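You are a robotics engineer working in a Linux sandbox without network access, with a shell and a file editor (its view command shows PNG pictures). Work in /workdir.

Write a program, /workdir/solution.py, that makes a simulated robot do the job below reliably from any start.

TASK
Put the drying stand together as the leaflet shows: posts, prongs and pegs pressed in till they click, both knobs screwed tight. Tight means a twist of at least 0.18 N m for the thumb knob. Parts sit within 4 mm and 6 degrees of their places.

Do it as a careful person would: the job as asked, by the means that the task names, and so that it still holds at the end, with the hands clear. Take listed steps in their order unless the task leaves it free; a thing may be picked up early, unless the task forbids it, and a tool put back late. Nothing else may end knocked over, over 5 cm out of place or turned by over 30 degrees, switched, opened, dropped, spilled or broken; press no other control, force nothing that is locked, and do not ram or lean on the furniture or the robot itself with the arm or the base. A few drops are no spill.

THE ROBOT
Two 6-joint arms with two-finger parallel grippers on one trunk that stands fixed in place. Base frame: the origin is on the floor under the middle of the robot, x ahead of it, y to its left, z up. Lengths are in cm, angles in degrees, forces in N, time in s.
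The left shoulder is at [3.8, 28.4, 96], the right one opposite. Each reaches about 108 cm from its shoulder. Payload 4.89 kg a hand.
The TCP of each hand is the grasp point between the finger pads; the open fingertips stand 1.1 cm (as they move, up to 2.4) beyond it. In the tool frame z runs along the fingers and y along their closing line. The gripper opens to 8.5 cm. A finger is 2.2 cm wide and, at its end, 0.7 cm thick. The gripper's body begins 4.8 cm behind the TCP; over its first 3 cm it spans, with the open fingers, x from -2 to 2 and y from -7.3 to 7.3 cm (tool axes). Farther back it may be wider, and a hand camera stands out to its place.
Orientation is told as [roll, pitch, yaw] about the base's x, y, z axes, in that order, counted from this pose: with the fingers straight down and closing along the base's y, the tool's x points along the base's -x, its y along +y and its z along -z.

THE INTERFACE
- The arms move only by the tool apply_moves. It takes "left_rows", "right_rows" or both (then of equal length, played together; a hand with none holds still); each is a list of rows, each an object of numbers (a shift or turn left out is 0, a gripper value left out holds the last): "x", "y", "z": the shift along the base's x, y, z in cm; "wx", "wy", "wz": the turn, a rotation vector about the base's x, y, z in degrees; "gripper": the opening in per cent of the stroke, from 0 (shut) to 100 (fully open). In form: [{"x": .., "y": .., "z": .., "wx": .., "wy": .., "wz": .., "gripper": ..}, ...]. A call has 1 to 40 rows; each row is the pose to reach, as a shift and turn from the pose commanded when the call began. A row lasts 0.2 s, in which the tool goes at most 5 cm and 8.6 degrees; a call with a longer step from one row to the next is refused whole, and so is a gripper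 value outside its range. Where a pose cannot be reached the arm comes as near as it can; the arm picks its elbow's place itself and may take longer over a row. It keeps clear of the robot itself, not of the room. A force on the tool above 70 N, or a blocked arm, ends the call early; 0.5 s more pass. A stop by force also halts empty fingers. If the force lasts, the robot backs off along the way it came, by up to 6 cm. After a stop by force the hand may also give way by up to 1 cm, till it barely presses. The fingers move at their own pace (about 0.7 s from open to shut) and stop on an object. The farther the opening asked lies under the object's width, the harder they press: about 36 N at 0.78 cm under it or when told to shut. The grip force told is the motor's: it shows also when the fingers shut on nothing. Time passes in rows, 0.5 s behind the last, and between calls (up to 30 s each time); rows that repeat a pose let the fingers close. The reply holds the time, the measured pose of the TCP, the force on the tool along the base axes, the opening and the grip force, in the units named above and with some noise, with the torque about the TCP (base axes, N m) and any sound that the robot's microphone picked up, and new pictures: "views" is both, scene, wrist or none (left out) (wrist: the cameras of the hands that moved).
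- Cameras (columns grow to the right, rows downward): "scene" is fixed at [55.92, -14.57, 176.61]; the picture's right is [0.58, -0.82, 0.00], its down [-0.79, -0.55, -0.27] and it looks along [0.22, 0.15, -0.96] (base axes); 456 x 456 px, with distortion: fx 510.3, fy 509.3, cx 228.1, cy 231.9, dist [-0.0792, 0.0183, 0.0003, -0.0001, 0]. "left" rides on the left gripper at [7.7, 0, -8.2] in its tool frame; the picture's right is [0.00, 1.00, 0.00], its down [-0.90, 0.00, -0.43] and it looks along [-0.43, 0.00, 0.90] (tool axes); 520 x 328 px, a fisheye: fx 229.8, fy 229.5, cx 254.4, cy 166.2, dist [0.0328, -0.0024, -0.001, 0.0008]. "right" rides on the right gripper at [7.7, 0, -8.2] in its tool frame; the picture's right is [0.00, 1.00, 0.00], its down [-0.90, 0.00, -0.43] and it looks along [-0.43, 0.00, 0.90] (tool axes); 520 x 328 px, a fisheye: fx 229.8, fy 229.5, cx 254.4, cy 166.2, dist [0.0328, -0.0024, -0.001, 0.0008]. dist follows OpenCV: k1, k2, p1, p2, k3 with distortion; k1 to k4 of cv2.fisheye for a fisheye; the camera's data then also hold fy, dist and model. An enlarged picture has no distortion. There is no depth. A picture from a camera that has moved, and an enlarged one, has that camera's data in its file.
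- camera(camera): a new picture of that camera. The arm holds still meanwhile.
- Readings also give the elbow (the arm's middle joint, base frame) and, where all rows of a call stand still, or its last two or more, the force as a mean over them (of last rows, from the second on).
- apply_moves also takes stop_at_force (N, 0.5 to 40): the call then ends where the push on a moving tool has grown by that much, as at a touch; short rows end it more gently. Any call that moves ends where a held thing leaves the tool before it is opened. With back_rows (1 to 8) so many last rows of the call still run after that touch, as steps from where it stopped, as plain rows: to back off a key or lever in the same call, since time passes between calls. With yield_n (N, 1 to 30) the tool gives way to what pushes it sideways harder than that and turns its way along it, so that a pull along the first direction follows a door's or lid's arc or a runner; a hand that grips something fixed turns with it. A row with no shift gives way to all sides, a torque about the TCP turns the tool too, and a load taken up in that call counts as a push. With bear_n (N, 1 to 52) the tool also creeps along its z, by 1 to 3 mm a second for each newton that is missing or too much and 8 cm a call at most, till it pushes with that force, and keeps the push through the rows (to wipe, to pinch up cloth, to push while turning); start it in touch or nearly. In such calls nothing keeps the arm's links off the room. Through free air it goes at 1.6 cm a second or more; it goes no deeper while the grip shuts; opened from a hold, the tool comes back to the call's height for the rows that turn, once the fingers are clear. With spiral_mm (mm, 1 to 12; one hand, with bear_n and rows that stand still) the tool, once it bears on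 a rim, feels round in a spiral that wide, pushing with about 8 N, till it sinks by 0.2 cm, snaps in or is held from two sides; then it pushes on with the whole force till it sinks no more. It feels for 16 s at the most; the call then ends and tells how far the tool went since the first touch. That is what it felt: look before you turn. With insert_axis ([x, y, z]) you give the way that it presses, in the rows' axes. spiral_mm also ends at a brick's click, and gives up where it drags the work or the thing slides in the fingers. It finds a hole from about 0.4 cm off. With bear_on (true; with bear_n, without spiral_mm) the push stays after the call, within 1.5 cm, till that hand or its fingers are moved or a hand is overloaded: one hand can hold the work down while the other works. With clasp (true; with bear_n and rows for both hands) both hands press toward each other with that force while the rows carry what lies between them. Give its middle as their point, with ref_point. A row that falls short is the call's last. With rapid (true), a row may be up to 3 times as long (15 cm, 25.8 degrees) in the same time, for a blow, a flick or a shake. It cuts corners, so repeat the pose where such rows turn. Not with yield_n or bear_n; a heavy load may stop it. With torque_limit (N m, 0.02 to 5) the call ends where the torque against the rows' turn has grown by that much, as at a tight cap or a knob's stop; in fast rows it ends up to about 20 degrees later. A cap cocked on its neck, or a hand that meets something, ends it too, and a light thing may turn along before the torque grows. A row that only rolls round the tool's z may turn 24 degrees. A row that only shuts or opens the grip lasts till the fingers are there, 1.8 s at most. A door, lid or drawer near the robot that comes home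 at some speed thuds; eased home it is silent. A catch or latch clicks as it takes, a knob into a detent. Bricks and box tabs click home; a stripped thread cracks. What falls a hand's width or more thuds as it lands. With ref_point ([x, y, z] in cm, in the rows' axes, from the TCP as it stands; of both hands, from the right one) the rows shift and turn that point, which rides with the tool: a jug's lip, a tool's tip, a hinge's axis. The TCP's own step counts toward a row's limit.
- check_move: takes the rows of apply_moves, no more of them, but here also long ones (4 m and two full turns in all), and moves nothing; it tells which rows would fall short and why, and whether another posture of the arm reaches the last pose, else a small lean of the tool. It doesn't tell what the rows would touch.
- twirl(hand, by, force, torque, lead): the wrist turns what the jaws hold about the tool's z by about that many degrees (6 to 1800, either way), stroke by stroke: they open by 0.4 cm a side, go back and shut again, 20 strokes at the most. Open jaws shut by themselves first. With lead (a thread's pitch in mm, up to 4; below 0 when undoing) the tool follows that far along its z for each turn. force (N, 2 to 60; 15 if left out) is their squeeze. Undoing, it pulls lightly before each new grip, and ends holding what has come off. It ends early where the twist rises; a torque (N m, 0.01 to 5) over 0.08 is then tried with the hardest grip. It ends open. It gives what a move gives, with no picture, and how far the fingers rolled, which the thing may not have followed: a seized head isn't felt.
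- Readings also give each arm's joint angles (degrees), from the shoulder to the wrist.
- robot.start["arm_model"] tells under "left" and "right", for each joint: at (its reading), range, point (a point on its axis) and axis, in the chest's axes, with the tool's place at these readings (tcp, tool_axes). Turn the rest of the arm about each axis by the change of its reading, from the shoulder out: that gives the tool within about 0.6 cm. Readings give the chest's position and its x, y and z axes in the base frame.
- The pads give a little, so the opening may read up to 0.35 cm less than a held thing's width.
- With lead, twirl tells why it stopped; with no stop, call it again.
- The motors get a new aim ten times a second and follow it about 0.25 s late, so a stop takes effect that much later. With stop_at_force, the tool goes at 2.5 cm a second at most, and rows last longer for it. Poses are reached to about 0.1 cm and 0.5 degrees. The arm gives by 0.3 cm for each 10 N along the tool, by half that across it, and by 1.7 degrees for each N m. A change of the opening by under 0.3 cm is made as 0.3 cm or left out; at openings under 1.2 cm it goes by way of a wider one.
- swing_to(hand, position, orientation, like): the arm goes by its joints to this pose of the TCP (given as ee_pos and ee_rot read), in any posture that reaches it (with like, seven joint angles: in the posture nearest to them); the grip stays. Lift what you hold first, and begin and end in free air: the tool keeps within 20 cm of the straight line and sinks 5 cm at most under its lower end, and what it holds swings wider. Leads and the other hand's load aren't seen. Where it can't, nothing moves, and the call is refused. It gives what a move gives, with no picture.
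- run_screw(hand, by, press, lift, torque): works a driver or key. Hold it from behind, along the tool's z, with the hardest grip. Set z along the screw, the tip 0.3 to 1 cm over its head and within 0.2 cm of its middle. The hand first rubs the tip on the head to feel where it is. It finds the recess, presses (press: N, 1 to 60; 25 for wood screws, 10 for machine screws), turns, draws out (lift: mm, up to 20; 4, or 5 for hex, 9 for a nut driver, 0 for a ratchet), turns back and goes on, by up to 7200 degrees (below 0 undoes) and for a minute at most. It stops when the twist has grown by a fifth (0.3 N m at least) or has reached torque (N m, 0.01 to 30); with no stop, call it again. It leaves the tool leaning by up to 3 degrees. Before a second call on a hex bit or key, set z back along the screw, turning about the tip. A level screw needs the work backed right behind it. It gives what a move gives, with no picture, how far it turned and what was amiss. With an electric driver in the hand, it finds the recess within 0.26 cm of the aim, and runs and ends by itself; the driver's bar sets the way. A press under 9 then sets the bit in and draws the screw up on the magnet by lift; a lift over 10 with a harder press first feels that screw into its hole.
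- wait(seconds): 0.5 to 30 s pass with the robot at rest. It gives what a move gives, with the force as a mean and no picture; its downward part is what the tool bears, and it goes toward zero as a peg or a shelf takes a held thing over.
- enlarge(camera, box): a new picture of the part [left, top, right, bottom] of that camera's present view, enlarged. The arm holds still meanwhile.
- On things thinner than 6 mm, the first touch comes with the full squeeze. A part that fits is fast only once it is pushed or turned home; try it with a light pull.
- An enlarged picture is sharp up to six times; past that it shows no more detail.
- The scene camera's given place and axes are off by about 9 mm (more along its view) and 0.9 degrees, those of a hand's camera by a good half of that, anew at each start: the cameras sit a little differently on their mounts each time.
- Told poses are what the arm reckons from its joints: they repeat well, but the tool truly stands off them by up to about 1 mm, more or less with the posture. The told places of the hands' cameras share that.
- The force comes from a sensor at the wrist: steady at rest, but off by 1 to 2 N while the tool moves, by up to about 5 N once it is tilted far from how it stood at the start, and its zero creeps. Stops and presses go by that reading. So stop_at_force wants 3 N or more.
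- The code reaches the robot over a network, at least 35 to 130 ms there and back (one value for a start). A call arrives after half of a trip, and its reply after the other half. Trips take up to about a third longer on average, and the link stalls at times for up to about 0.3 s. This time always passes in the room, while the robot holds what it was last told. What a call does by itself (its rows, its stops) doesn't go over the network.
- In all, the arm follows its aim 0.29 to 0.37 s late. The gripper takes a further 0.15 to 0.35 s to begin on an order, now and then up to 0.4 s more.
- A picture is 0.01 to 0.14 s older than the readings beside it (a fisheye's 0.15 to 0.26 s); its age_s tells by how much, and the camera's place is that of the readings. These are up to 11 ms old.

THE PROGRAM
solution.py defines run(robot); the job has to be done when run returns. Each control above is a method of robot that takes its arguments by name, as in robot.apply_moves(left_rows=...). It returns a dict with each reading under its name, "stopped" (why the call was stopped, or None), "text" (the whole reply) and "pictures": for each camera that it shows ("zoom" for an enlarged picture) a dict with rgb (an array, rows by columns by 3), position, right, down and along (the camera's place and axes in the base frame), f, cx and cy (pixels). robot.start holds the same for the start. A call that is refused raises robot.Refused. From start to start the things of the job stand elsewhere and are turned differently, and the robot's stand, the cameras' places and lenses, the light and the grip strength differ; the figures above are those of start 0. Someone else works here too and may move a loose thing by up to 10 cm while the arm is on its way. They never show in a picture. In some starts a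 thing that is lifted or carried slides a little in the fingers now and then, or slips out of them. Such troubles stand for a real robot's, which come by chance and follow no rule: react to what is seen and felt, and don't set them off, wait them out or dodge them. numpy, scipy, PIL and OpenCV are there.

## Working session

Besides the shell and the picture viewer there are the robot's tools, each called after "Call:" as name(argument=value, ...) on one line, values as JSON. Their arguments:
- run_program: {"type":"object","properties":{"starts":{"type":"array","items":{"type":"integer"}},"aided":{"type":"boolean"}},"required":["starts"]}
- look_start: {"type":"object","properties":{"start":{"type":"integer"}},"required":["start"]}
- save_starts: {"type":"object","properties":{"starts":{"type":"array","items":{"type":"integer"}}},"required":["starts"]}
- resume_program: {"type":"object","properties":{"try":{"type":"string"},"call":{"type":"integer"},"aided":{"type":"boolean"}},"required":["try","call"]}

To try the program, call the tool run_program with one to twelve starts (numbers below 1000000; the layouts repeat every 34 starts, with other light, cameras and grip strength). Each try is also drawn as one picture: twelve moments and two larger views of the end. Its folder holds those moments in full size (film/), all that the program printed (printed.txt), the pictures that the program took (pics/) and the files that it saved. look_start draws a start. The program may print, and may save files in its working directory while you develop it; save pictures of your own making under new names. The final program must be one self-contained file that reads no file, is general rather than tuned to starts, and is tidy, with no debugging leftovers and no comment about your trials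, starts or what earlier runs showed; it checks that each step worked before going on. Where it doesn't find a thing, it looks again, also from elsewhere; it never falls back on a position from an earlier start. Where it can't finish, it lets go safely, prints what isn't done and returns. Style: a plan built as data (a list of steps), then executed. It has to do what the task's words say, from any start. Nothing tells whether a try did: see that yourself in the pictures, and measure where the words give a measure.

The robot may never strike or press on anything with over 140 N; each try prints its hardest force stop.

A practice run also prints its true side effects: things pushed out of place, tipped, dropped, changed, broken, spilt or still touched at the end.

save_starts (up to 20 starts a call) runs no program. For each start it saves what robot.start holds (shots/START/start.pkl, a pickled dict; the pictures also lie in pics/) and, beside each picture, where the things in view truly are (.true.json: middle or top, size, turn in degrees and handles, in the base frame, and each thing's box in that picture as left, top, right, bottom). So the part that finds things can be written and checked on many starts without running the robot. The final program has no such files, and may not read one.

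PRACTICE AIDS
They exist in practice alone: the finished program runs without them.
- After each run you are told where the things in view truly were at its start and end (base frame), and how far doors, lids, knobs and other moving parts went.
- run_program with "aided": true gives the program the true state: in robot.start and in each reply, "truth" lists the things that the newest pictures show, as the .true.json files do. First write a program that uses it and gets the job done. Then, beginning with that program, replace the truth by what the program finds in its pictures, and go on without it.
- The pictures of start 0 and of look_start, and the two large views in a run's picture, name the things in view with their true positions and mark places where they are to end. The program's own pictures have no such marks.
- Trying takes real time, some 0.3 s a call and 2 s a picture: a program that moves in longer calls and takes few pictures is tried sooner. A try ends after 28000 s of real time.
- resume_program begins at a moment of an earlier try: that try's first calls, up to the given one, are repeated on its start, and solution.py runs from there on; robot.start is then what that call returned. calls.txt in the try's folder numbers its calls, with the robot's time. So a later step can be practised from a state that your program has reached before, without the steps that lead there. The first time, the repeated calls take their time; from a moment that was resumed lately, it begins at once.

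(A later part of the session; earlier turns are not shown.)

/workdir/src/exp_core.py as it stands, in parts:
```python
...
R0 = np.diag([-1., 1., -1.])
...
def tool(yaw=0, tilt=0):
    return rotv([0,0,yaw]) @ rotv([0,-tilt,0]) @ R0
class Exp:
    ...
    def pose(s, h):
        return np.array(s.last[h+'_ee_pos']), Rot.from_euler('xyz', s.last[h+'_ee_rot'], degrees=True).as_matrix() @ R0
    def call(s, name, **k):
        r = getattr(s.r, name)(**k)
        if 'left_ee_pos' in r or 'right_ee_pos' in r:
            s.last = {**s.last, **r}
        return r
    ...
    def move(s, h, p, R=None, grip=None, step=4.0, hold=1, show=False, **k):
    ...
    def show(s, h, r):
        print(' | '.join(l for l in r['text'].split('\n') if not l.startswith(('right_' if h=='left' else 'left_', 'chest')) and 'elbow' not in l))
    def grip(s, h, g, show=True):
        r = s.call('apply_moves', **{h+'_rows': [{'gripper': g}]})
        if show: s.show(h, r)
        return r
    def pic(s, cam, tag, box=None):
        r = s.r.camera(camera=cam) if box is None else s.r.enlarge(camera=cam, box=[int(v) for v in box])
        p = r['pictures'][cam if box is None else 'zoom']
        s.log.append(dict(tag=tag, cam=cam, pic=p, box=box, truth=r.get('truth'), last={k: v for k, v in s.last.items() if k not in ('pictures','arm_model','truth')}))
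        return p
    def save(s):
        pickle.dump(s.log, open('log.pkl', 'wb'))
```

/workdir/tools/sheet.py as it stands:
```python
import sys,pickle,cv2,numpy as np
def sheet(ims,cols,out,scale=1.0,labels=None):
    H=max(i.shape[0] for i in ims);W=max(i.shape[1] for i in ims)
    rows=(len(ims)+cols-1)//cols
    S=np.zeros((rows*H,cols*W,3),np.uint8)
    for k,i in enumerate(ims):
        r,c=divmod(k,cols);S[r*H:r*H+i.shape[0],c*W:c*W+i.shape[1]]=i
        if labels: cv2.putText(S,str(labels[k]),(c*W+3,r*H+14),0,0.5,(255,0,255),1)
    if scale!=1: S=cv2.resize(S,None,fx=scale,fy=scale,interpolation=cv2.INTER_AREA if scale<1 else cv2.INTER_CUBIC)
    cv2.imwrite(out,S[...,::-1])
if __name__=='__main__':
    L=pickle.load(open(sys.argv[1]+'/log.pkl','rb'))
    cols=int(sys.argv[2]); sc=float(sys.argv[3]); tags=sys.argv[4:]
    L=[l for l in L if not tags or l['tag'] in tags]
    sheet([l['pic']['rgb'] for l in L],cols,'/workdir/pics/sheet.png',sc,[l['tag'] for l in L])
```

View /workdir/pics/sheet.png

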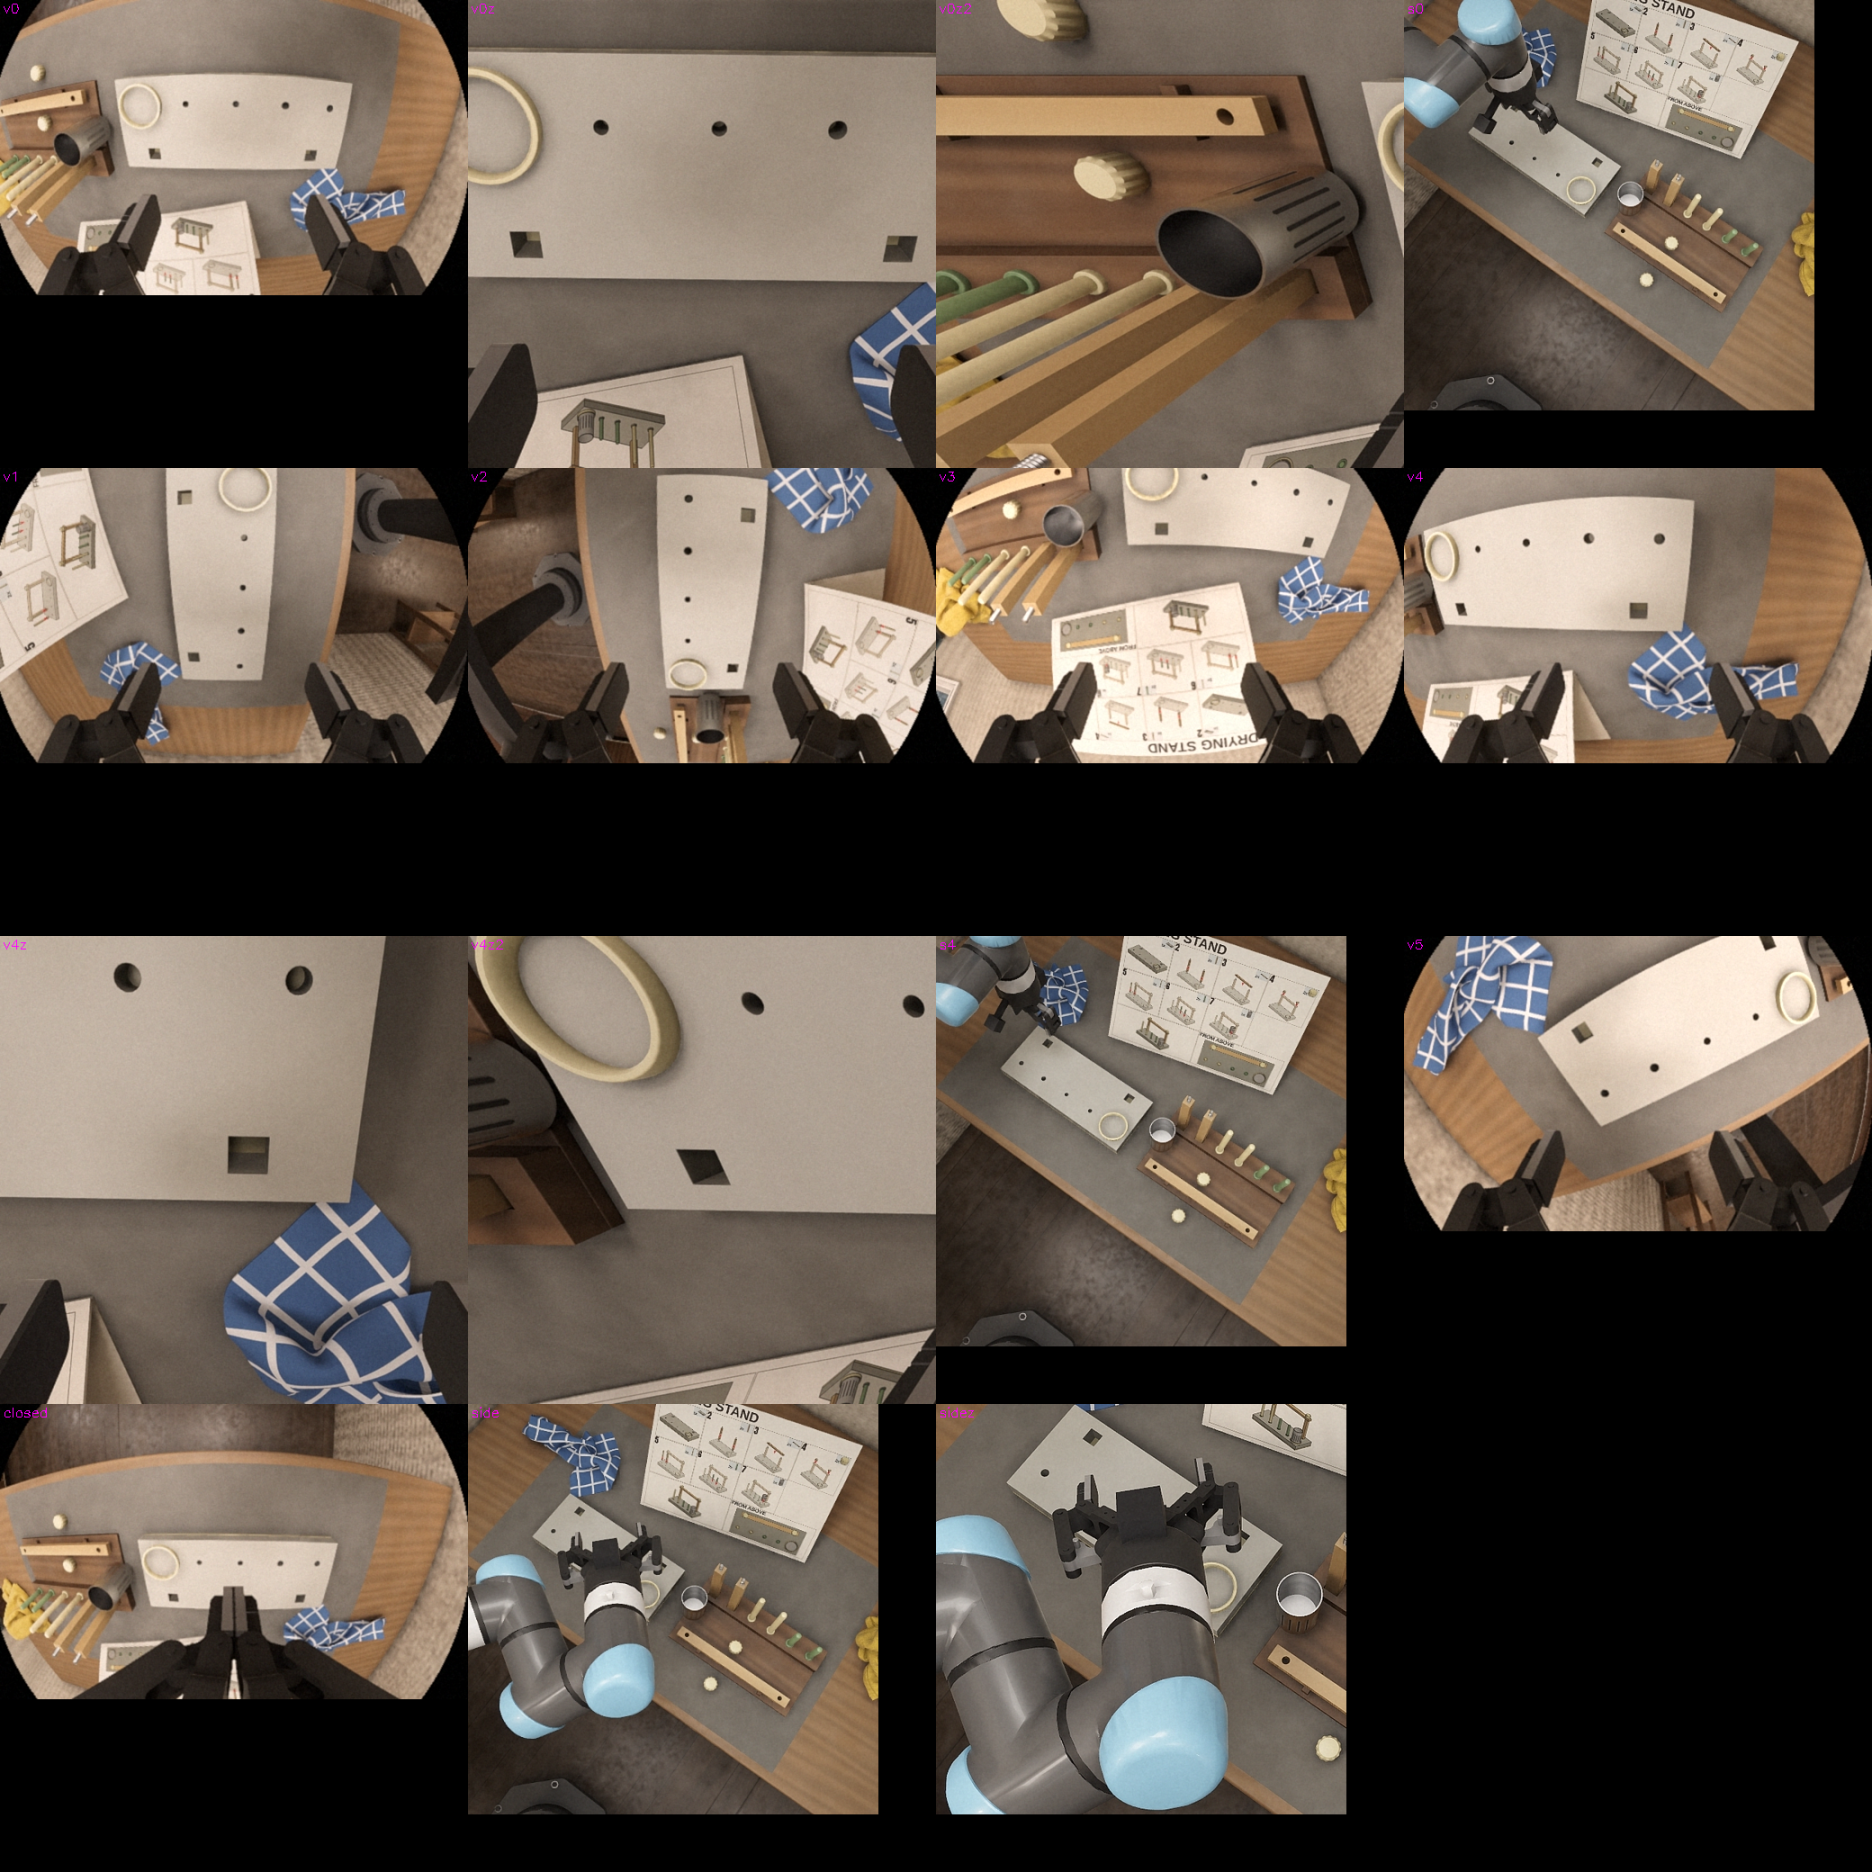

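```bash
cd /workdir; cat > tools/vis0.py <<'EOF'
import numpy as np, cv2, pickle
from scipy.spatial.transform import Rotation as Rot
from scipy.optimize import least_squares
from scipy import ndimage as ndi
def rotv(v): return Rot.from_rotvec(np.radians(v)).as_matrix()
class View:
    def __init__(s,pic,cam=None):
        s.pic=pic; s.cam=cam; s.rgb=pic['rgb'].astype(np.float32)
        R=np.c_[pic['right'],pic['down'],pic['along']]; u,_,vt=np.linalg.svd(R); s.R0=u@vt; s.p0=np.array(pic['position'],float)
        s.R,s.p=s.R0,s.p0; s.model=pic.get('model'); s.f=np.array([pic['f'],pic.get('fy',pic['f'])]); s.c=np.array([pic['cx'],pic['cy']]); s.k=pic.get('dist')
    def mount(s,m):
        s.p=s.p0+s.R0@m[:3]; s.R=s.R0@rotv(m[3:6]); return s
    def project(s,X):
        q=(np.asarray(X,float)-s.p)@s.R
        if s.model=='fisheye':
            r=np.hypot(q[...,0],q[...,1])+1e-12; t=np.arctan2(r,q[...,2]); k=s.k
            d=t*(1+k[0]*t**2+k[1]*t**4+k[2]*t**6+k[3]*t**8); xy=q[...,:2]*(d/r)[...,None]
        else:
            xy=q[...,:2]/np.maximum(q[...,2:],1e-3)
            if s.model=='radial':
                k=s.k; x,y=xy[...,0],xy[...,1]; r2=x*x+y*y; g=1+k[0]*r2+k[1]*r2**2+k[4]*r2**3
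                xy=np.stack([x*g+2*k[2]*x*y+k[3]*(r2+2*x*x),y*g+k[2]*(r2+2*y*y)+2*k[3]*x*y],-1)
        return xy*s.f+s.c
    def rays(s,uv):
        xy=(np.asarray(uv,float)-s.c)/s.f
        if s.model=='fisheye':
            d=np.linalg.norm(xy,axis=-1)+1e-12; t=d.copy(); k=s.k
            for _ in range(10): t=d/(1+k[0]*t**2+k[1]*t**4+k[2]*t**6+k[3]*t**8)
            q=np.concatenate([xy*(np.sin(t)/d)[...,None],np.cos(t)[...,None]],-1)
        else:
            u=xy.copy()
            if s.model=='radial':
                for _ in range(10):
                    r2=(u*u).sum(-1,keepdims=True); u=xy/(1+s.k[0]*r2+s.k[1]*r2**2)
            q=np.concatenate([u,np.ones_like(u[...,:1])],-1); q/=np.linalg.norm(q,axis=-1,keepdims=True)
        return q@s.R.T
    def on_z(s,uv,z):
        d=s.rays(uv); return s.p+d*((z-s.p[2])/d[...,2:])
    def sample(s,uv):
        sh=uv.shape[:-1]; u=uv.reshape(-1,2)
        return np.stack([ndi.map_coordinates(s.rgb[...,c],[u[:,1],u[:,0]],order=1,mode='nearest') for c in range(3)],-1).reshape(*sh,3)
    def inside(s,uv,m=3):
        h,w=s.rgb.shape[:2]; return (uv[...,0]>m)&(uv[...,0]<w-1-m)&(uv[...,1]>m)&(uv[...,1]<h-1-m)
def find_edges(v,X,T,O,r,signed=True):
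    u=v.project(X); t=v.project(X+0.01*T)-u; t/=np.linalg.norm(t,axis=1,keepdims=True)+1e-12
    n=np.c_[-t[:,1],t[:,0]]; n*=np.sign(((v.project(X+0.01*O)-u)*n).sum(1))[:,None]
    s=np.arange(-r-1,r+1.01,0.5)
    P=sum(v.sample(u[:,None]+s[None,:,None]*n[:,None]+a*t[:,None]) for a in(-1,0,1))/3
    D=ndi.gaussian_filter1d(P,1.5,axis=1,order=1)*2
    g=-D.mean(-1) if signed else np.linalg.norm(D,axis=-1)/1.7
    k=np.argmax(g[:,2:-2],1)+2; i=np.arange(len(k)); a,b,c=g[i,k-1],g[i,k],g[i,k+1]
    off=s[k]+0.25*(a-c)/np.minimum(a-2*b+c,-1e-6)
    ok=v.inside(u,r+2)&(b>3)&(b>=a)&(b>=c)
    return u+off[:,None]*n,n,ok
def circle(c,r,n=24,sign=1):
    a=np.arange(n)*2*np.pi/n; o=np.c_[np.cos(a),np.sin(a),0*a]
    return np.array(c)+r*o,np.c_[-np.sin(a),np.cos(a),0*a],sign*o
def rect(c,a,b,n=6,sign=1):
    X=[];T=[];O=[]
    for o,t,d,l in(((1,0,0),(0,1,0),a,b),((-1,0,0),(0,1,0),a,b),((0,1,0),(1,0,0),b,a),((0,-1,0),(1,0,0),b,a)):
        for s in np.linspace(-.8,.8,n):
            X.append(np.array(c)+np.array(o)*d+np.array(t)*l*s);T.append(t);O.append(sign*np.array(o))
    return np.array(X,float),np.array(T,float),np.array(O,float)
def cat(*p): return tuple(np.vstack(x) for x in zip(*p))
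EOF
cat > tools/ba_base.py <<'EOF'
from vis0 import *
from sheet import sheet
L=pickle.load(open('runs/004_start0/log.pkl','rb'))
V=[View(l['pic']) for l in L if l['cam']=='left']
# rough measure of features from first view, in truth frame
v=V[0]
Rz=rotv([0,0,-91]); c=np.array([81.4,21.4,77.5])
for uv in [(206,115),(262,115),(317,117),(366,120),(171,170),(345,172),(155,118),(128,87),(391,92),(143,185),(377,188)]:
    print(((v.on_z(np.array(uv),77.5)-c)@Rz).round(2))
EOF
python3 tools/ba_base.py
```

```text
[ 6.46 -2.76  0.  ]
[-0.46 -2.79  0.  ]
[-7.37 -2.79  0.  ]
[-14.25  -2.82   0.  ]
[12.04  4.95  0.  ]
[-12.51   4.88   0.  ]
[13.35 -2.55  0.  ]
[16.84 -6.9   0.  ]
[-17.46  -6.95   0.  ]
[17.07  7.58  0.  ]
[-18.6   7.6   0. ]
```

```bash
cd /workdir; cat > tools/ba_base.py <<'EOF'
from vis0 import *
from sheet import sheet
L=pickle.load(open('runs/004_start0/log.pkl','rb'))
V=[View(l['pic']) for l in L if l['cam']=='left']
def model(g):
    return cat(rect((0,0,0),17,7,14),*[circle((g[2*i],g[2*i+1],0),g[8+i],16,-1) for i in range(4)],
       rect((g[12],g[13],0),g[16],g[16],4,-1),rect((g[14],g[15],0),g[16],g[16],4,-1))
g0=np.array([-13.5,-3,-7,-3,-0.3,-3,6.3,-3,.55,.55,.48,.48,12,4.5,-12,4.5,.95])
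def world(pose,X,T,O):
    R=rotv([0,0,pose[3]]); return X@R.T+pose[:3],T@R.T,O@R.T
# hole centres by hand-free blob search for init
x=np.r_[81.4,21.4,77.5,-91,np.zeros(6),g0,np.zeros(6*len(V)),0,0]
def setv(x):
    for i,v in enumerate(V):
        v.mount(x[4:10]); d=x[27+6*i:33+6*i]; v.p=v.p+d[:3]; v.R=rotv(d[3:])@v.R
        v.c=np.array([v.pic['cx'],v.pic['cy']])+(x[-2:] if v.model is None else 0)
for it,r in enumerate([12,10,8,6,4,3,2,2]):
    setv(x); W=world(x[:4],*model(x[10:27]))
    E=[find_edges(v,*W,r*(1 if v.model else 2)) for v in V]
    def res(x):
        setv(x); X=world(x[:4],*model(x[10:27]))[0]
        return np.concatenate([(((v.project(X)-e)*n).sum(1)[ok])/0.3 for v,(e,n,ok) in zip(V,E)]+[(x[27:-2].reshape(-1,6)/[.03,.03,.03,.03,.03,.03]).ravel()*(1 if it>3 else 10), (x[10:27]-g0)*(30 if it<3 else .1),x[-2:]*(30 if it<4 else .1)])
    s=least_squares(res,x,loss='cauchy',f_scale=max(1,r/2),max_nfev=15); x=s.x
    print(r,np.median(abs(s.fun))*0.3,x[:10].round(3))
print(x[10:27].round(3)); print(x[27:-2].reshape(-1,6).round(3)); print(x[-2:])
setv(x); ims=[]
for v in V:
    im=v.rgb.astype(np.uint8).copy()
    for u in v.project(world(x[:4],*model(x[10:27]))[0]):
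        if abs(u).max()<2000: cv2.circle(im,(int(round(u[0])),int(round(u[1]))),0,(255,0,0),-1)
    ims.append(im)
sheet(ims[:3]+ims[6:9],3,'pics/sheet.png')
EOF
time python3 tools/ba_base.py
```

```text
12 0.21196155797527247 [ 8.1481e+01  2.1330e+01  7.7602e+01 -9.0756e+01 -1.6600e-01 -1.5400e-01
  3.0800e-01  1.4400e-01 -2.3600e-01 -6.5000e-02]
10 0.19806419267023523 [ 81.484  21.317  77.479 -90.63   -0.188  -0.197   0.404   0.144  -0.145
  -0.175]
8 0.18808298413967298 [ 81.484  21.318  77.498 -90.662  -0.184  -0.179   0.39    0.161  -0.171
  -0.151]
6 0.17747837896744298 [ 81.486  21.318  77.5   -90.677  -0.186  -0.17    0.39    0.174  -0.179
  -0.141]
4 0.16326906472156613 [ 81.472  21.319  77.538 -90.632  -0.177  -0.157   0.36    0.166  -0.154
  -0.181]
3 0.14632801673451626 [ 81.471  21.319  77.546 -90.609  -0.177  -0.151   0.356   0.168  -0.149
  -0.199]
2 0.12198231129139211 [ 81.472  21.324  77.545 -90.581  -0.187  -0.143   0.36    0.18   -0.125
  -0.221]
2 0.118901256504885 [ 81.472  21.323  77.543 -90.582  -0.188  -0.143   0.361   0.18   -0.123
  -0.221]
[-13.794  -3.002  -7.019  -3.011  -0.223  -3.011   6.581  -3.02    0.498
   0.503   0.395   0.4    11.993   4.589 -12.007   4.582   0.935]
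[[-0.007 -0.003 -0.022 -0.015  0.011 -0.   ]
 [ 0.017 -0.003 -0.004  0.015 -0.006  0.002]
 [-0.    -0.006  0.004 -0.004  0.003  0.005]
 [ 0.001 -0.005  0.032  0.008  0.001  0.045]
 [ 0.004  0.017  0.     0.009 -0.003  0.001]
 [-0.002  0.003  0.016  0.004 -0.002  0.001]
 [-0.05  -0.019  0.009  0.005  0.004 -0.015]
 [ 0.002  0.021 -0.023  0.005 -0.001 -0.003]
 [ 0.005 -0.024 -0.001 -0.015 -0.002 -0.013]
 [-0.011 -0.     0.008  0.026  0.006  0.004]
 [ 0.007  0.027 -0.018  0.008  0.006  0.   ]]
[1.13866183 1.74445532]
real	0m12.246s
user	0m22.388s
sys	0m0.100s
```

```bash
cd /workdir
cat src/exp_core.py - > solution.py <<'EOF'
def run(robot):
    e = Exp(robot); H='left'
    B=np.array([81.47,21.32,77.5]); RB=rotv([0,0,-90.6])
    e.move('right', [55,-45,110], tool())
    e.move(H,[80,21,97],tool(),hold=3)
    e.pic(H,'c0')
    for k,b in enumerate([[100,0,420,320],[180,60,340,220],[200,80,290,170],[300,90,390,180],[140,120,260,200]]): e.pic(H,f'c{k+1}',b)
    R=tool(0,20)
    e.move(H,[87.7,-4,99],R,grip=45,hold=3); e.pic(H,'hover'); e.pic(H,'hoverz',[174,80,334,240])
    e.move(H,[87.7,-4,89.8],R,hold=2,show=True); e.pic(H,'at'); 
    e.grip(H,0); e.pic(H,'gripped')
    e.move(H,[87.7,-4,95],R,step=1.5,hold=3,show=True); e.pic(H,'lift'); e.pic(H,'liftz',[194,100,314,220])
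    S=B+RB@np.array([12,4.6,0]); R2=rotv([0,0,-0.6])@R
    e.move(H,[S[0],S[1],95],R2,hold=3)
    e.move(H,[S[0],S[1],93.0],R2,hold=3,show=True); e.pic(H,'above'); e.pic(H,'abovez',[209,100,299,190])
    r=e.move(H,[S[0],S[1],89.5],R2,step=0.3,stop_at_force=4,show=True); e.pic(H,'touchz',[209,100,299,190])
    r=e.call('apply_moves',left_rows=[{}]*10,bear_n=30,insert_axis=[0,0,-1],spiral_mm=3); e.show(H,r)
    e.pic(H,'inz',[209,100,299,190])
    print([t for t in r['truth'] if 'post' in t['name'] or 'base' in t['name']])
    p,_=e.pose(H)
    e.grip(H,50)
    e.move(H,p+[0,0,10],hold=2,show=True); e.pic(H,'after')
    e.save()
EOF
```

```text
(no output)
```

Call:
run_program(starts=[0], aided=true)

```text
start 0: the program ran to its end; ended at 40 s after 29 calls; force stops 0; side effects: none; picture: runs/005_start0/film.png
truly, at the start (base frame, cm): drying stand base middle [81.4, 21.4, 76.1], turned -91.0 degrees; cloth rail middle [76.2, -16.5, 76.4], turned -90.0 degrees; chopstick holder middle [82.3, -2.0, 79.2], turned 1.0 degrees; wooden post middle [87.7, -4.0, 84.3], turned -90.0 degrees; thumb knob middle [70.6, -14.7, 75.0], turned -93.0 degrees; wooden post middle [87.7, -9.0, 84.3], turned -90.0 degrees; thumb knob middle [80.2, -14.7, 75.8], turned 178.0 degrees; bottle prong middle [87.7, -14.0, 82.6], turned 180.0 degrees; bottle prong middle [87.7, -19.0, 82.6], turned -180.0 degrees; glass peg middle [87.7, -24.0, 79.8], turned -180.0 degrees; glass peg middle [87.7, -29.0, 79.8], turned -180.0 degrees
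truly, at the end (base frame, cm): drying stand base middle [81.4, 21.4, 76.1], turned -91.0 degrees; cloth rail middle [76.1, -16.5, 76.4], turned -90.0 degrees; chopstick holder middle [82.2, -2.0, 79.2], turned 2.0 degrees; wooden post middle [85.9, 9.4, 84.4], turned -90.0 degrees; thumb knob middle [70.6, -14.7, 75.0], turned -93.0 degrees; wooden post middle [87.6, -9.0, 84.3], turned -87.0 degrees; thumb knob middle [80.1, -14.7, 75.8], turned 178.0 degrees; bottle prong middle [87.6, -13.9, 82.6], turned -180.0 degrees; bottle prong middle [87.6, -18.9, 82.6], turned -180.0 degrees; glass peg middle [87.6, -23.9, 79.8], turned -180.0 degrees; glass peg middle [87.7, -28.9, 79.8], turned -180.0 degrees; drying stand leaflet middle [111.4, 5.7, 87.3], turned -76.0 degrees; parts board middle [82.4, -16.5, 75.3], turned -90.0 degrees
 of: [190.0, -150.0]
time: 16.3 | left_ee_pos: [85.96, 9.26, 92.96] | left_ee_rot: [0.3, -20.0, -0.8] | left_contact_force: [0.7, -0.2, -0.2] | left_mean force: [0.63, -0.23, -0.55] | left_ft_torque: [0.02, 0.13, 0.01] | left_finger_gap: 1.81 | left_grasp_force: 36.2 | left_joint angles: [14.8, 47.0, 0.0, 61.6, 128.0, 95.0, 13.2] | left joints allow a turn about the tool's z of: [180.0, -160.0]
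time: 18.5 | left_ee_pos: [85.93, 9.3, 91.54] | left_ee_rot: [-0.1, -20.2, -0.6] | left_contact_force: [0.1, -0.8, 0.3] | left_ft_torque: [0.16, 0.04, 0.02] | left_finger_gap: 1.81 | left_grasp_force: 35.7 | left_joint angles: [14.7, 47.6, 0.0, 63.0, 130.3, 94.7, 13.2] | left joints allow a turn about the tool's z of: [180.0, -160.0] | stopped in row 7 (left hand): the force on the tool changed by as much as was asked; the commanded pose now lies on the row's line, as far along as the tool got
time: 35.9 | left_ee_pos: [86.1, 9.41, 91.46] | left_ee_rot: [-0.2, -20.0, -0.5] | left_contact_force: [-0.4, -0.2, 6.1] | left_mean force: [0.5, 0.36, 6.92] | left_ft_torque: [0.08, 0.32, -0.02] | left_finger_gap: 1.81 | left_grasp_force: 36.1 | left_joint angles: [14.5, 47.9, 0.0, 62.6, 130.0, 94.6, 13.2] | left joints allow a turn about the tool's z of: [180.0, -160.0] | the left tool went since the first touch: [0.17, 0.1, -0.06]
[{'name': 'drying stand base', 'centre': [81.4, 21.4, 76.1], 'size': [34.0, 14.0, 4.3], 'yaw': -91.0, 'tilt': 0, 'foot_top_z': [74.0, 78.3]}, {'name': 'wooden post', 'centre': [85.9, 9.4, 84.4], 'size': [1.8, 1.8, 19.0], 'yaw': -90.0, 'tilt': 1, 'foot_top_z': [74.9, 93.9]}, {'name': 'wooden post', 'centre': [87.6, -9.0, 84.3], 'size': [1.8, 1.8, 19.0], 'yaw': -87.0, 'tilt': 0, 'foot_top_z': [74.8, 93.8]}]
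time: 37.7 | left_ee_pos: [86.08, 9.42, 91.47] | left_ee_rot: [-0.2, -20.2, -0.5] | left_contact_force: [1.0, -0.6, -1.1] | left_mean force: [0.88, -0.33, -0.73] | left_ft_torque: [0.09, 0.09, 0.01] | left_finger_gap: 4.28 | left_grasp_force: 0.0 | left_joint angles: [14.5, 47.7, 0.0, 62.8, 130.2, 94.6, 13.2] | left joints allow a turn about the tool's z of: [180.0, -160.0]
time: 39.4 | left_ee_pos: [86.2, 9.38, 101.03] | left_ee_rot: [-0.2, -20.2, -0.5] | left_contact_force: [0.2, -0.3, -0.5] | left_mean force: [-0.01, -0.23, -0.25] | left_ft_torque: [0.05, 0.04, -0.01] | left_finger_gap: 4.28 | left_grasp_force: 0.0 | left_joint angles: [14.5, 44.1, 0.0, 54.9, 118.7, 94.6, 13.2] | left joints allow a turn about the tool's z of: [180.0, -160.0]
```

```bash
cd /workdir; cut -c1-330 runs/005_start0/printed.txt | head -4; python3 tools/sheet.py runs/005_start0 4 0.8 hoverz gripped lift liftz abovez touchz inz after
```

```text
time: 9.1 | left_ee_pos: [87.77, -4.11, 91.17] | left_ee_rot: [-1.9, -20.9, 0.3] | left_contact_force: [0.5, 0.3, 20.4] | left_mean force: [0.65, -0.1, 18.88] | left_ft_torque: [-0.99, 0.09, -0.03] | left_finger_gap: 3.91 | left_grasp_force: 3.2 | left_joint angles: [22.8, 60.6, 0.0, 39.1, 119.7, 96.3, 21.7] | left joints allow 
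time: 10.5 | left_ee_pos: [87.77, -3.99, 91.41] | left_ee_rot: [-1.5, -21.1, 0.2] | left_contact_force: [0.8, 1.4, 24.3] | left_mean force: [0.62, 0.99, 22.9] | left_ft_torque: [-0.62, 0.12, 0.0] | left_finger_gap: 1.81 | left_grasp_force: 35.8 | left_joint angles: [22.9, 60.4, 0.0, 39.1, 119.6, 96.6, 21.5] | left joints allow a
time: 12.5 | left_ee_pos: [87.61, -3.97, 93.38] | left_ee_rot: [1.5, -19.3, -0.4] | left_contact_force: [0.5, -0.1, -1.0] | left_mean force: [0.41, -0.16, -0.99] | left_ft_torque: [0.01, 0.07, -0.03] | left_finger_gap: 1.81 | left_grasp_force: 35.5 | left_joint angles: [23.5, 61.7, 0.0, 32.5, 111.5, 98.8, 22.0] | left joints all
time: 16.3 | left_ee_pos: [85.96, 9.26, 92.96] | left_ee_rot: [0.3, -20.0, -0.8] | left_contact_force: [0.7, -0.2, -0.2] | left_mean force: [0.63, -0.23, -0.55] | left_ft_torque: [0.02, 0.13, 0.01] | left_finger_gap: 1.81 | left_grasp_force: 36.2 | left_joint angles: [14.8, 47.0, 0.0, 61.6, 128.0, 95.0, 13.2] | left joints allow
```

View /workdir/pics/sheet.png

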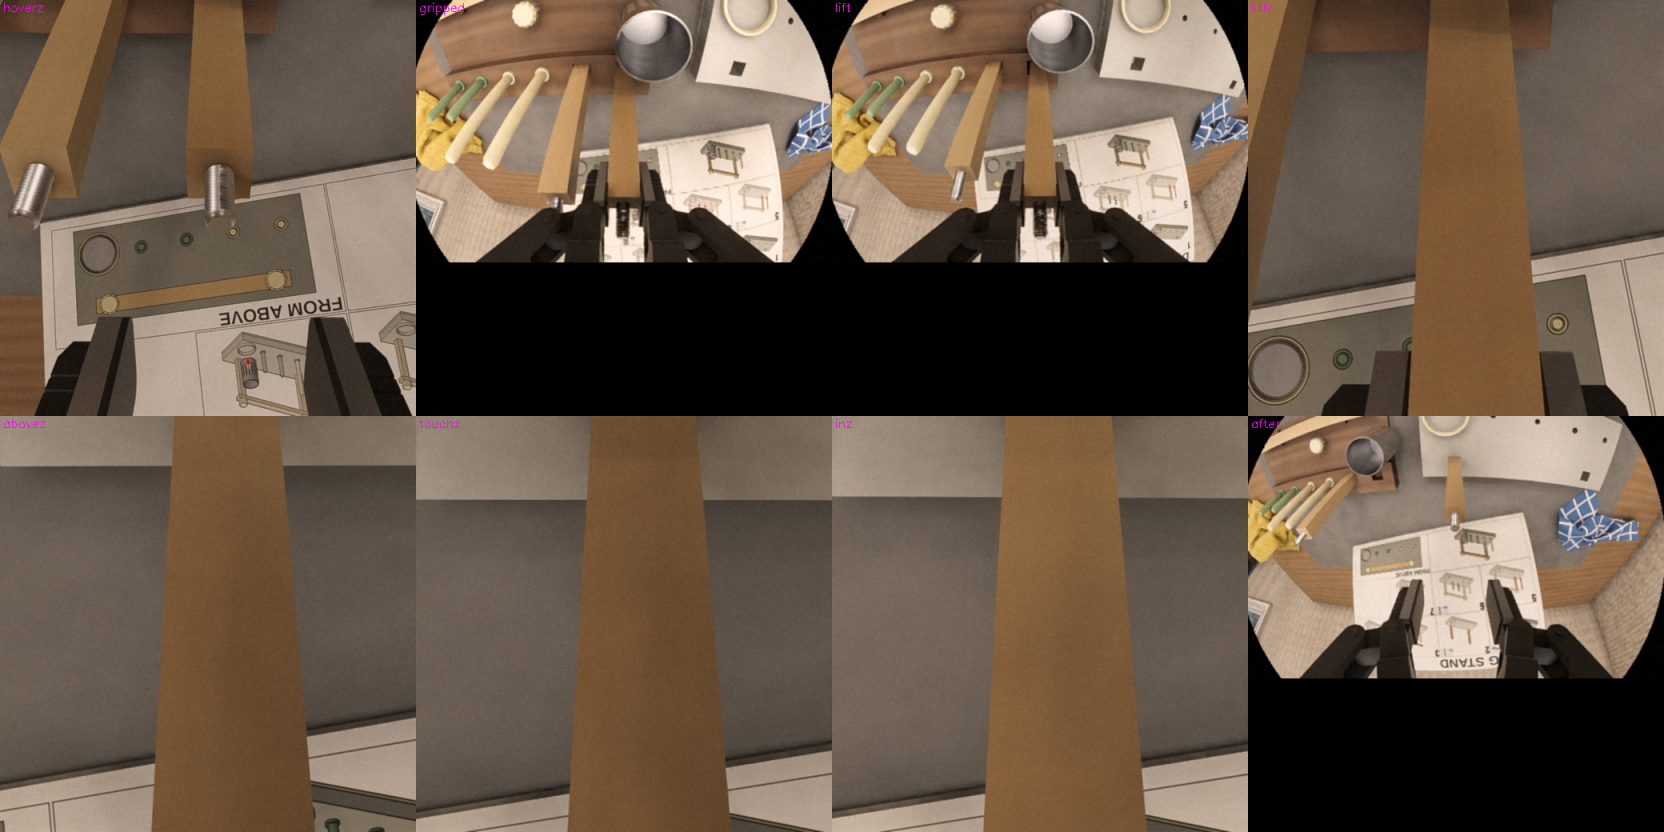

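```bash
cd /workdir; cat >> src/exp_core.py <<'EOF'
def tr(r,*names):
    for t in r['truth']:
        if any(n in t['name'] for n in names): print('   T',{k:v for k,v in t.items() if k not in('size','box')})
def _show(s,h,r):
    keep=('time',h+'_ee',h+'_contact',h+'_mean',h+'_ft',h+'_finger')
    print(' | '.join(l.replace(h+'_','') for l in r['text'].split('\n') if l.startswith(keep) or not l.startswith(('left_','right_','chest','left j','right j'))))
Exp.show=_show
EOF
cat src/exp_core.py - > solution.py <<'EOF'
def run(robot):
    e = Exp(robot); H='left'
    B=np.array([81.47,21.32,77.5]); RB=rotv([0,0,-90.6])
    e.move('right', [55,-45,110], tool())
    for k,(y,sx,tilt) in enumerate([(-9,-12,25),(-4,12,20)]):
        R=tool(0,tilt)
        e.move(H,[80,y+5,102],R,grip=36)
        e.move(H,[87.7,y,97],R,hold=2)
        e.move(H,[87.7,y,91.7],R,hold=2,show=True)
        e.grip(H,0)
        e.move(H,[87.7,y,95],R,step=1.5,hold=2); e.pic(H,f'lift{k}',[194,20,314,140])
        S=B+RB@np.array([sx,4.6,0]); R2=rotv([0,0,-0.6])@R
        if k==0:
            e.move(H,[93,y+5,96],tool(0,35)); e.move(H,[92,10,97],tool(0,30))
        e.move(H,[S[0],S[1],96],R2,hold=1)
        e.move(H,[S[0],S[1],95.0],R2,hold=3,show=True); e.pic(H,f'above{k}',[209,20,299,110])
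        r=e.move(H,[S[0],S[1],89.5],R2,step=0.5,stop_at_force=5,show=True)
        for f in (10,15,20,25,30,35):
            r=e.call('apply_moves',left_rows=[{}]*6,bear_n=f,insert_axis=[0,0,-1]); e.show(H,r)
            if 'click' in r['text']: break
        r=e.call('camera',camera='scene'); tr(r,'post','base')
        p,_=e.pose(H)
        e.grip(H,40)
        e.move(H,p+[0,0,8],hold=2); e.pic(H,f'after{k}')
    e.save()
EOF
```

```text
(no output)
```

Call:
run_program(starts=[0], aided=true)

```text
start 0: the program ran to its end; ended at 65 s after 43 calls; force stops 0; side effects: none; picture: runs/006_start0/film.png
truly, at the start (base frame, cm): drying stand base middle [81.4, 21.4, 76.1], turned -91.0 degrees; cloth rail middle [76.2, -16.5, 76.4], turned -90.0 degrees; chopstick holder middle [82.3, -2.0, 79.2], turned 1.0 degrees; wooden post middle [87.7, -4.0, 84.3], turned -90.0 degrees; thumb knob middle [70.6, -14.7, 75.0], turned -93.0 degrees; wooden post middle [87.7, -9.0, 84.3], turned -90.0 degrees; thumb knob middle [80.2, -14.7, 75.8], turned 178.0 degrees; bottle prong middle [87.7, -14.0, 82.6], turned 180.0 degrees; bottle prong middle [87.7, -19.0, 82.6], turned -180.0 degrees; glass peg middle [87.7, -24.0, 79.8], turned -180.0 degrees; glass peg middle [87.7, -29.0, 79.8], turned -180.0 degrees
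truly, at the end (base frame, cm): drying stand base middle [81.4, 21.4, 76.1], turned -91.0 degrees; cloth rail middle [76.2, -16.5, 76.4], turned -90.0 degrees; chopstick holder middle [82.3, -2.0, 79.2], turned 1.0 degrees; wooden post middle [85.9, 9.4, 84.3], turned -91.0 degrees; thumb knob middle [70.6, -14.7, 75.0], turned -93.0 degrees; wooden post middle [86.1, 33.3, 84.4], turned -90.0 degrees; thumb knob middle [80.2, -14.7, 75.8], turned 178.0 degrees; bottle prong middle [87.7, -14.0, 82.6], turned 180.0 degrees; bottle prong middle [87.7, -19.0, 82.6], turned 180.0 degrees; glass peg middle [87.7, -24.0, 79.8], turned 180.0 degrees; glass peg middle [87.7, -29.0, 79.8], turned 180.0 degrees; drying stand leaflet middle [111.4, 5.7, 87.3], turned -76.0 degrees; parts board middle [82.5, -16.5, 75.3], turned -90.0 degrees
.1, -0.5] | mean force: [0.9, -0.11, -0.81] | ft_torque: [0.01, 0.09, -0.01] | finger_gap: 3.08
time: 41.9 | ee_pos: [87.73, -3.96, 91.71] | ee_rot: [-0.1, -19.7, 0.3] | contact_force: [0.3, -0.6, -0.6] | mean force: [0.54, -0.4, -0.75] | ft_torque: [0.07, 0.05, 0.02] | finger_gap: 1.81
time: 47.0 | ee_pos: [85.98, 9.26, 94.96] | ee_rot: [-0.2, -19.8, -0.8] | contact_force: [0.4, -0.1, -0.4] | mean force: [0.65, -0.05, -0.83] | ft_torque: [0.02, 0.07, 0.0] | finger_gap: 1.81
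time: 49.4 | ee_pos: [85.96, 9.32, 91.84] | ee_rot: [-0.2, -19.9, -0.8] | contact_force: [0.6, 0.1, 0.3] | ft_torque: [0.03, 0.02, -0.01] | finger_gap: 1.81 | stopped in row 9 (left hand): the force on the tool changed by as much as was asked; the commanded pose now lies on the row's line, as far along as the tool got
time: 51.3 | ee_pos: [85.94, 9.31, 91.82] | ee_rot: [-0.1, -20.0, -0.8] | contact_force: [-0.2, 0.6, 9.6] | mean force: [-0.31, 0.44, 8.35] | ft_torque: [0.06, 0.13, -0.01] | finger_gap: 1.81
time: 53.2 | ee_pos: [85.94, 9.3, 91.81] | ee_rot: [-0.1, -20.0, -0.8] | contact_force: [-0.6, 0.7, 14.1] | mean force: [-0.7, 0.63, 13.36] | ft_torque: [0.1, 0.19, 0.0] | finger_gap: 1.81
time: 55.1 | ee_pos: [85.87, 9.33, 91.73] | ee_rot: [-0.1, -20.2, -0.8] | contact_force: [-5.9, 3.1, 18.7] | mean force: [-5.36, 2.86, 17.83] | ft_torque: [0.02, 0.28, -0.03] | finger_gap: 1.81 | heard: snap
time: 57.0 | ee_pos: [85.87, 9.33, 91.72] | ee_rot: [0.0, -20.6, -0.8] | contact_force: [-6.4, 4.9, 24.9] | mean force: [-6.29, 4.51, 23.62] | ft_torque: [0.08, 0.19, -0.03] | finger_gap: 1.81
time: 59.0 | ee_pos: [85.86, 9.31, 91.65] | ee_rot: [0.0, -21.0, -0.8] | contact_force: [-6.2, 5.6, 29.0] | mean force: [-6.3, 5.27, 28.09] | ft_torque: [0.06, 0.07, -0.04] | finger_gap: 1.81
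time: 60.9 | ee_pos: [85.98, 9.32, 90.65] | ee_rot: [0.0, -21.1, -0.9] | contact_force: [-3.8, 2.9, 29.8] | mean force: [-3.91, 3.17, 27.61] | ft_torque: [0.17, 0.03, -0.04] | finger_gap: 1.81
   T {'name': 'drying stand base', 'centre': [81.4, 21.4, 76.1], 'yaw': -91.0, 'tilt': 0, 'foot_top_z': [74.0, 78.3]}
   T {'name': 'wooden post', 'centre': [85.9, 9.4, 84.3], 'yaw': -91.0, 'tilt': 0, 'foot_top_z': [74.8, 93.8]}
   T {'name': 'wooden post', 'centre': [86.1, 33.3, 84.4], 'yaw': -90.0, 'tilt': 0, 'foot_top_z': [74.9, 93.9]}
time: 63.1 | ee_pos: [85.96, 9.33, 90.65] | ee_rot: [0.0, -21.2, -0.9] | contact_force: [1.0, 0.2, -0.2] | mean force: [0.46, 0.14, -0.26] | ft_torque: [-0.02, 0.12, -0.03] | finger_gap: 3.36
```

```bash
cd /workdir; head -13 runs/006_start0/printed.txt | cut -c1-300; python3 tools/sheet.py runs/006_start0 3 0.7
```

```text
time: 7.5 | ee_pos: [87.71, -8.95, 91.73] | ee_rot: [-0.1, -25.0, 0.1] | contact_force: [0.5, 0.1, -0.7] | mean force: [0.81, -0.14, -0.74] | ft_torque: [-0.01, 0.04, -0.01] | finger_gap: 3.0
time: 8.8 | ee_pos: [87.7, -8.94, 91.73] | ee_rot: [0.0, -25.0, -0.4] | contact_force: [0.6, 0.0, -0.4] | mean force: [0.65, -0.03, -0.49] | ft_torque: [0.01, 0.09, -0.02] | finger_gap: 1.81
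time: 17.5 | ee_pos: [86.16, 33.21, 94.96] | ee_rot: [0.1, -24.8, -0.6] | contact_force: [0.1, 0.1, -0.5] | mean force: [0.26, -0.05, -0.69] | ft_torque: [-0.03, 0.03, -0.02] | finger_gap: 1.81
time: 18.9 | ee_pos: [86.16, 33.23, 94.3] | ee_rot: [-0.3, -25.2, -0.4] | contact_force: [0.8, -0.5, 0.1] | ft_torque: [0.04, 0.01, 0.05] | finger_gap: 1.81 | stopped in row 4 (left hand): the force on the tool changed by as much as was asked; the commanded pose now lies on the row's line, as far al
time: 20.9 | ee_pos: [86.15, 33.25, 94.3] | ee_rot: [-0.4, -25.3, -0.3] | contact_force: [-0.3, -0.3, 9.9] | mean force: [-0.23, -0.15, 8.6] | ft_torque: [0.0, 0.17, 0.03] | finger_gap: 1.81
time: 22.8 | ee_pos: [86.15, 33.27, 94.3] | ee_rot: [-0.5, -25.4, -0.3] | contact_force: [-0.4, 0.1, 14.5] | mean force: [-0.54, -0.08, 13.58] | ft_torque: [-0.08, 0.21, 0.02] | finger_gap: 1.81
time: 24.7 | ee_pos: [86.17, 33.28, 94.29] | ee_rot: [-0.5, -25.7, -0.3] | contact_force: [-0.9, 0.1, 19.3] | mean force: [-0.92, 0.05, 18.32] | ft_torque: [-0.07, 0.17, 0.02] | finger_gap: 1.81
time: 26.6 | ee_pos: [86.18, 33.28, 94.28] | ee_rot: [-0.4, -26.1, -0.3] | contact_force: [0.0, 0.6, 24.3] | mean force: [-0.44, 0.47, 23.47] | ft_torque: [-0.02, 0.07, 0.03] | finger_gap: 1.81
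time: 28.6 | ee_pos: [86.2, 33.27, 94.27] | ee_rot: [-0.4, -26.3, -0.3] | contact_force: [0.0, 0.7, 29.0] | mean force: [-0.15, 0.7, 28.34] | ft_torque: [-0.03, 0.04, 0.02] | finger_gap: 1.81
time: 30.5 | ee_pos: [86.23, 33.32, 93.71] | ee_rot: [-0.5, -26.3, -0.3] | contact_force: [-0.3, 0.3, 30.2] | mean force: [-0.11, 0.86, 30.26] | ft_torque: [-0.07, 0.03, 0.02] | finger_gap: 1.81
   T {'name': 'drying stand base', 'centre': [81.4, 21.4, 76.1], 'yaw': -91.0, 'tilt': 0, 'foot_top_z': [74.0, 78.3]}
   T {'name': 'wooden post', 'centre': [87.7, -4.0, 84.3], 'yaw': -90.0, 'tilt': 0, 'foot_top_z': [74.8, 93.8]}
   T {'name': 'wooden post', 'centre': [86.2, 33.3, 86.9], 'yaw': -91.0, 'tilt': 1, 'foot_top_z': [77.4, 96.4]}
```

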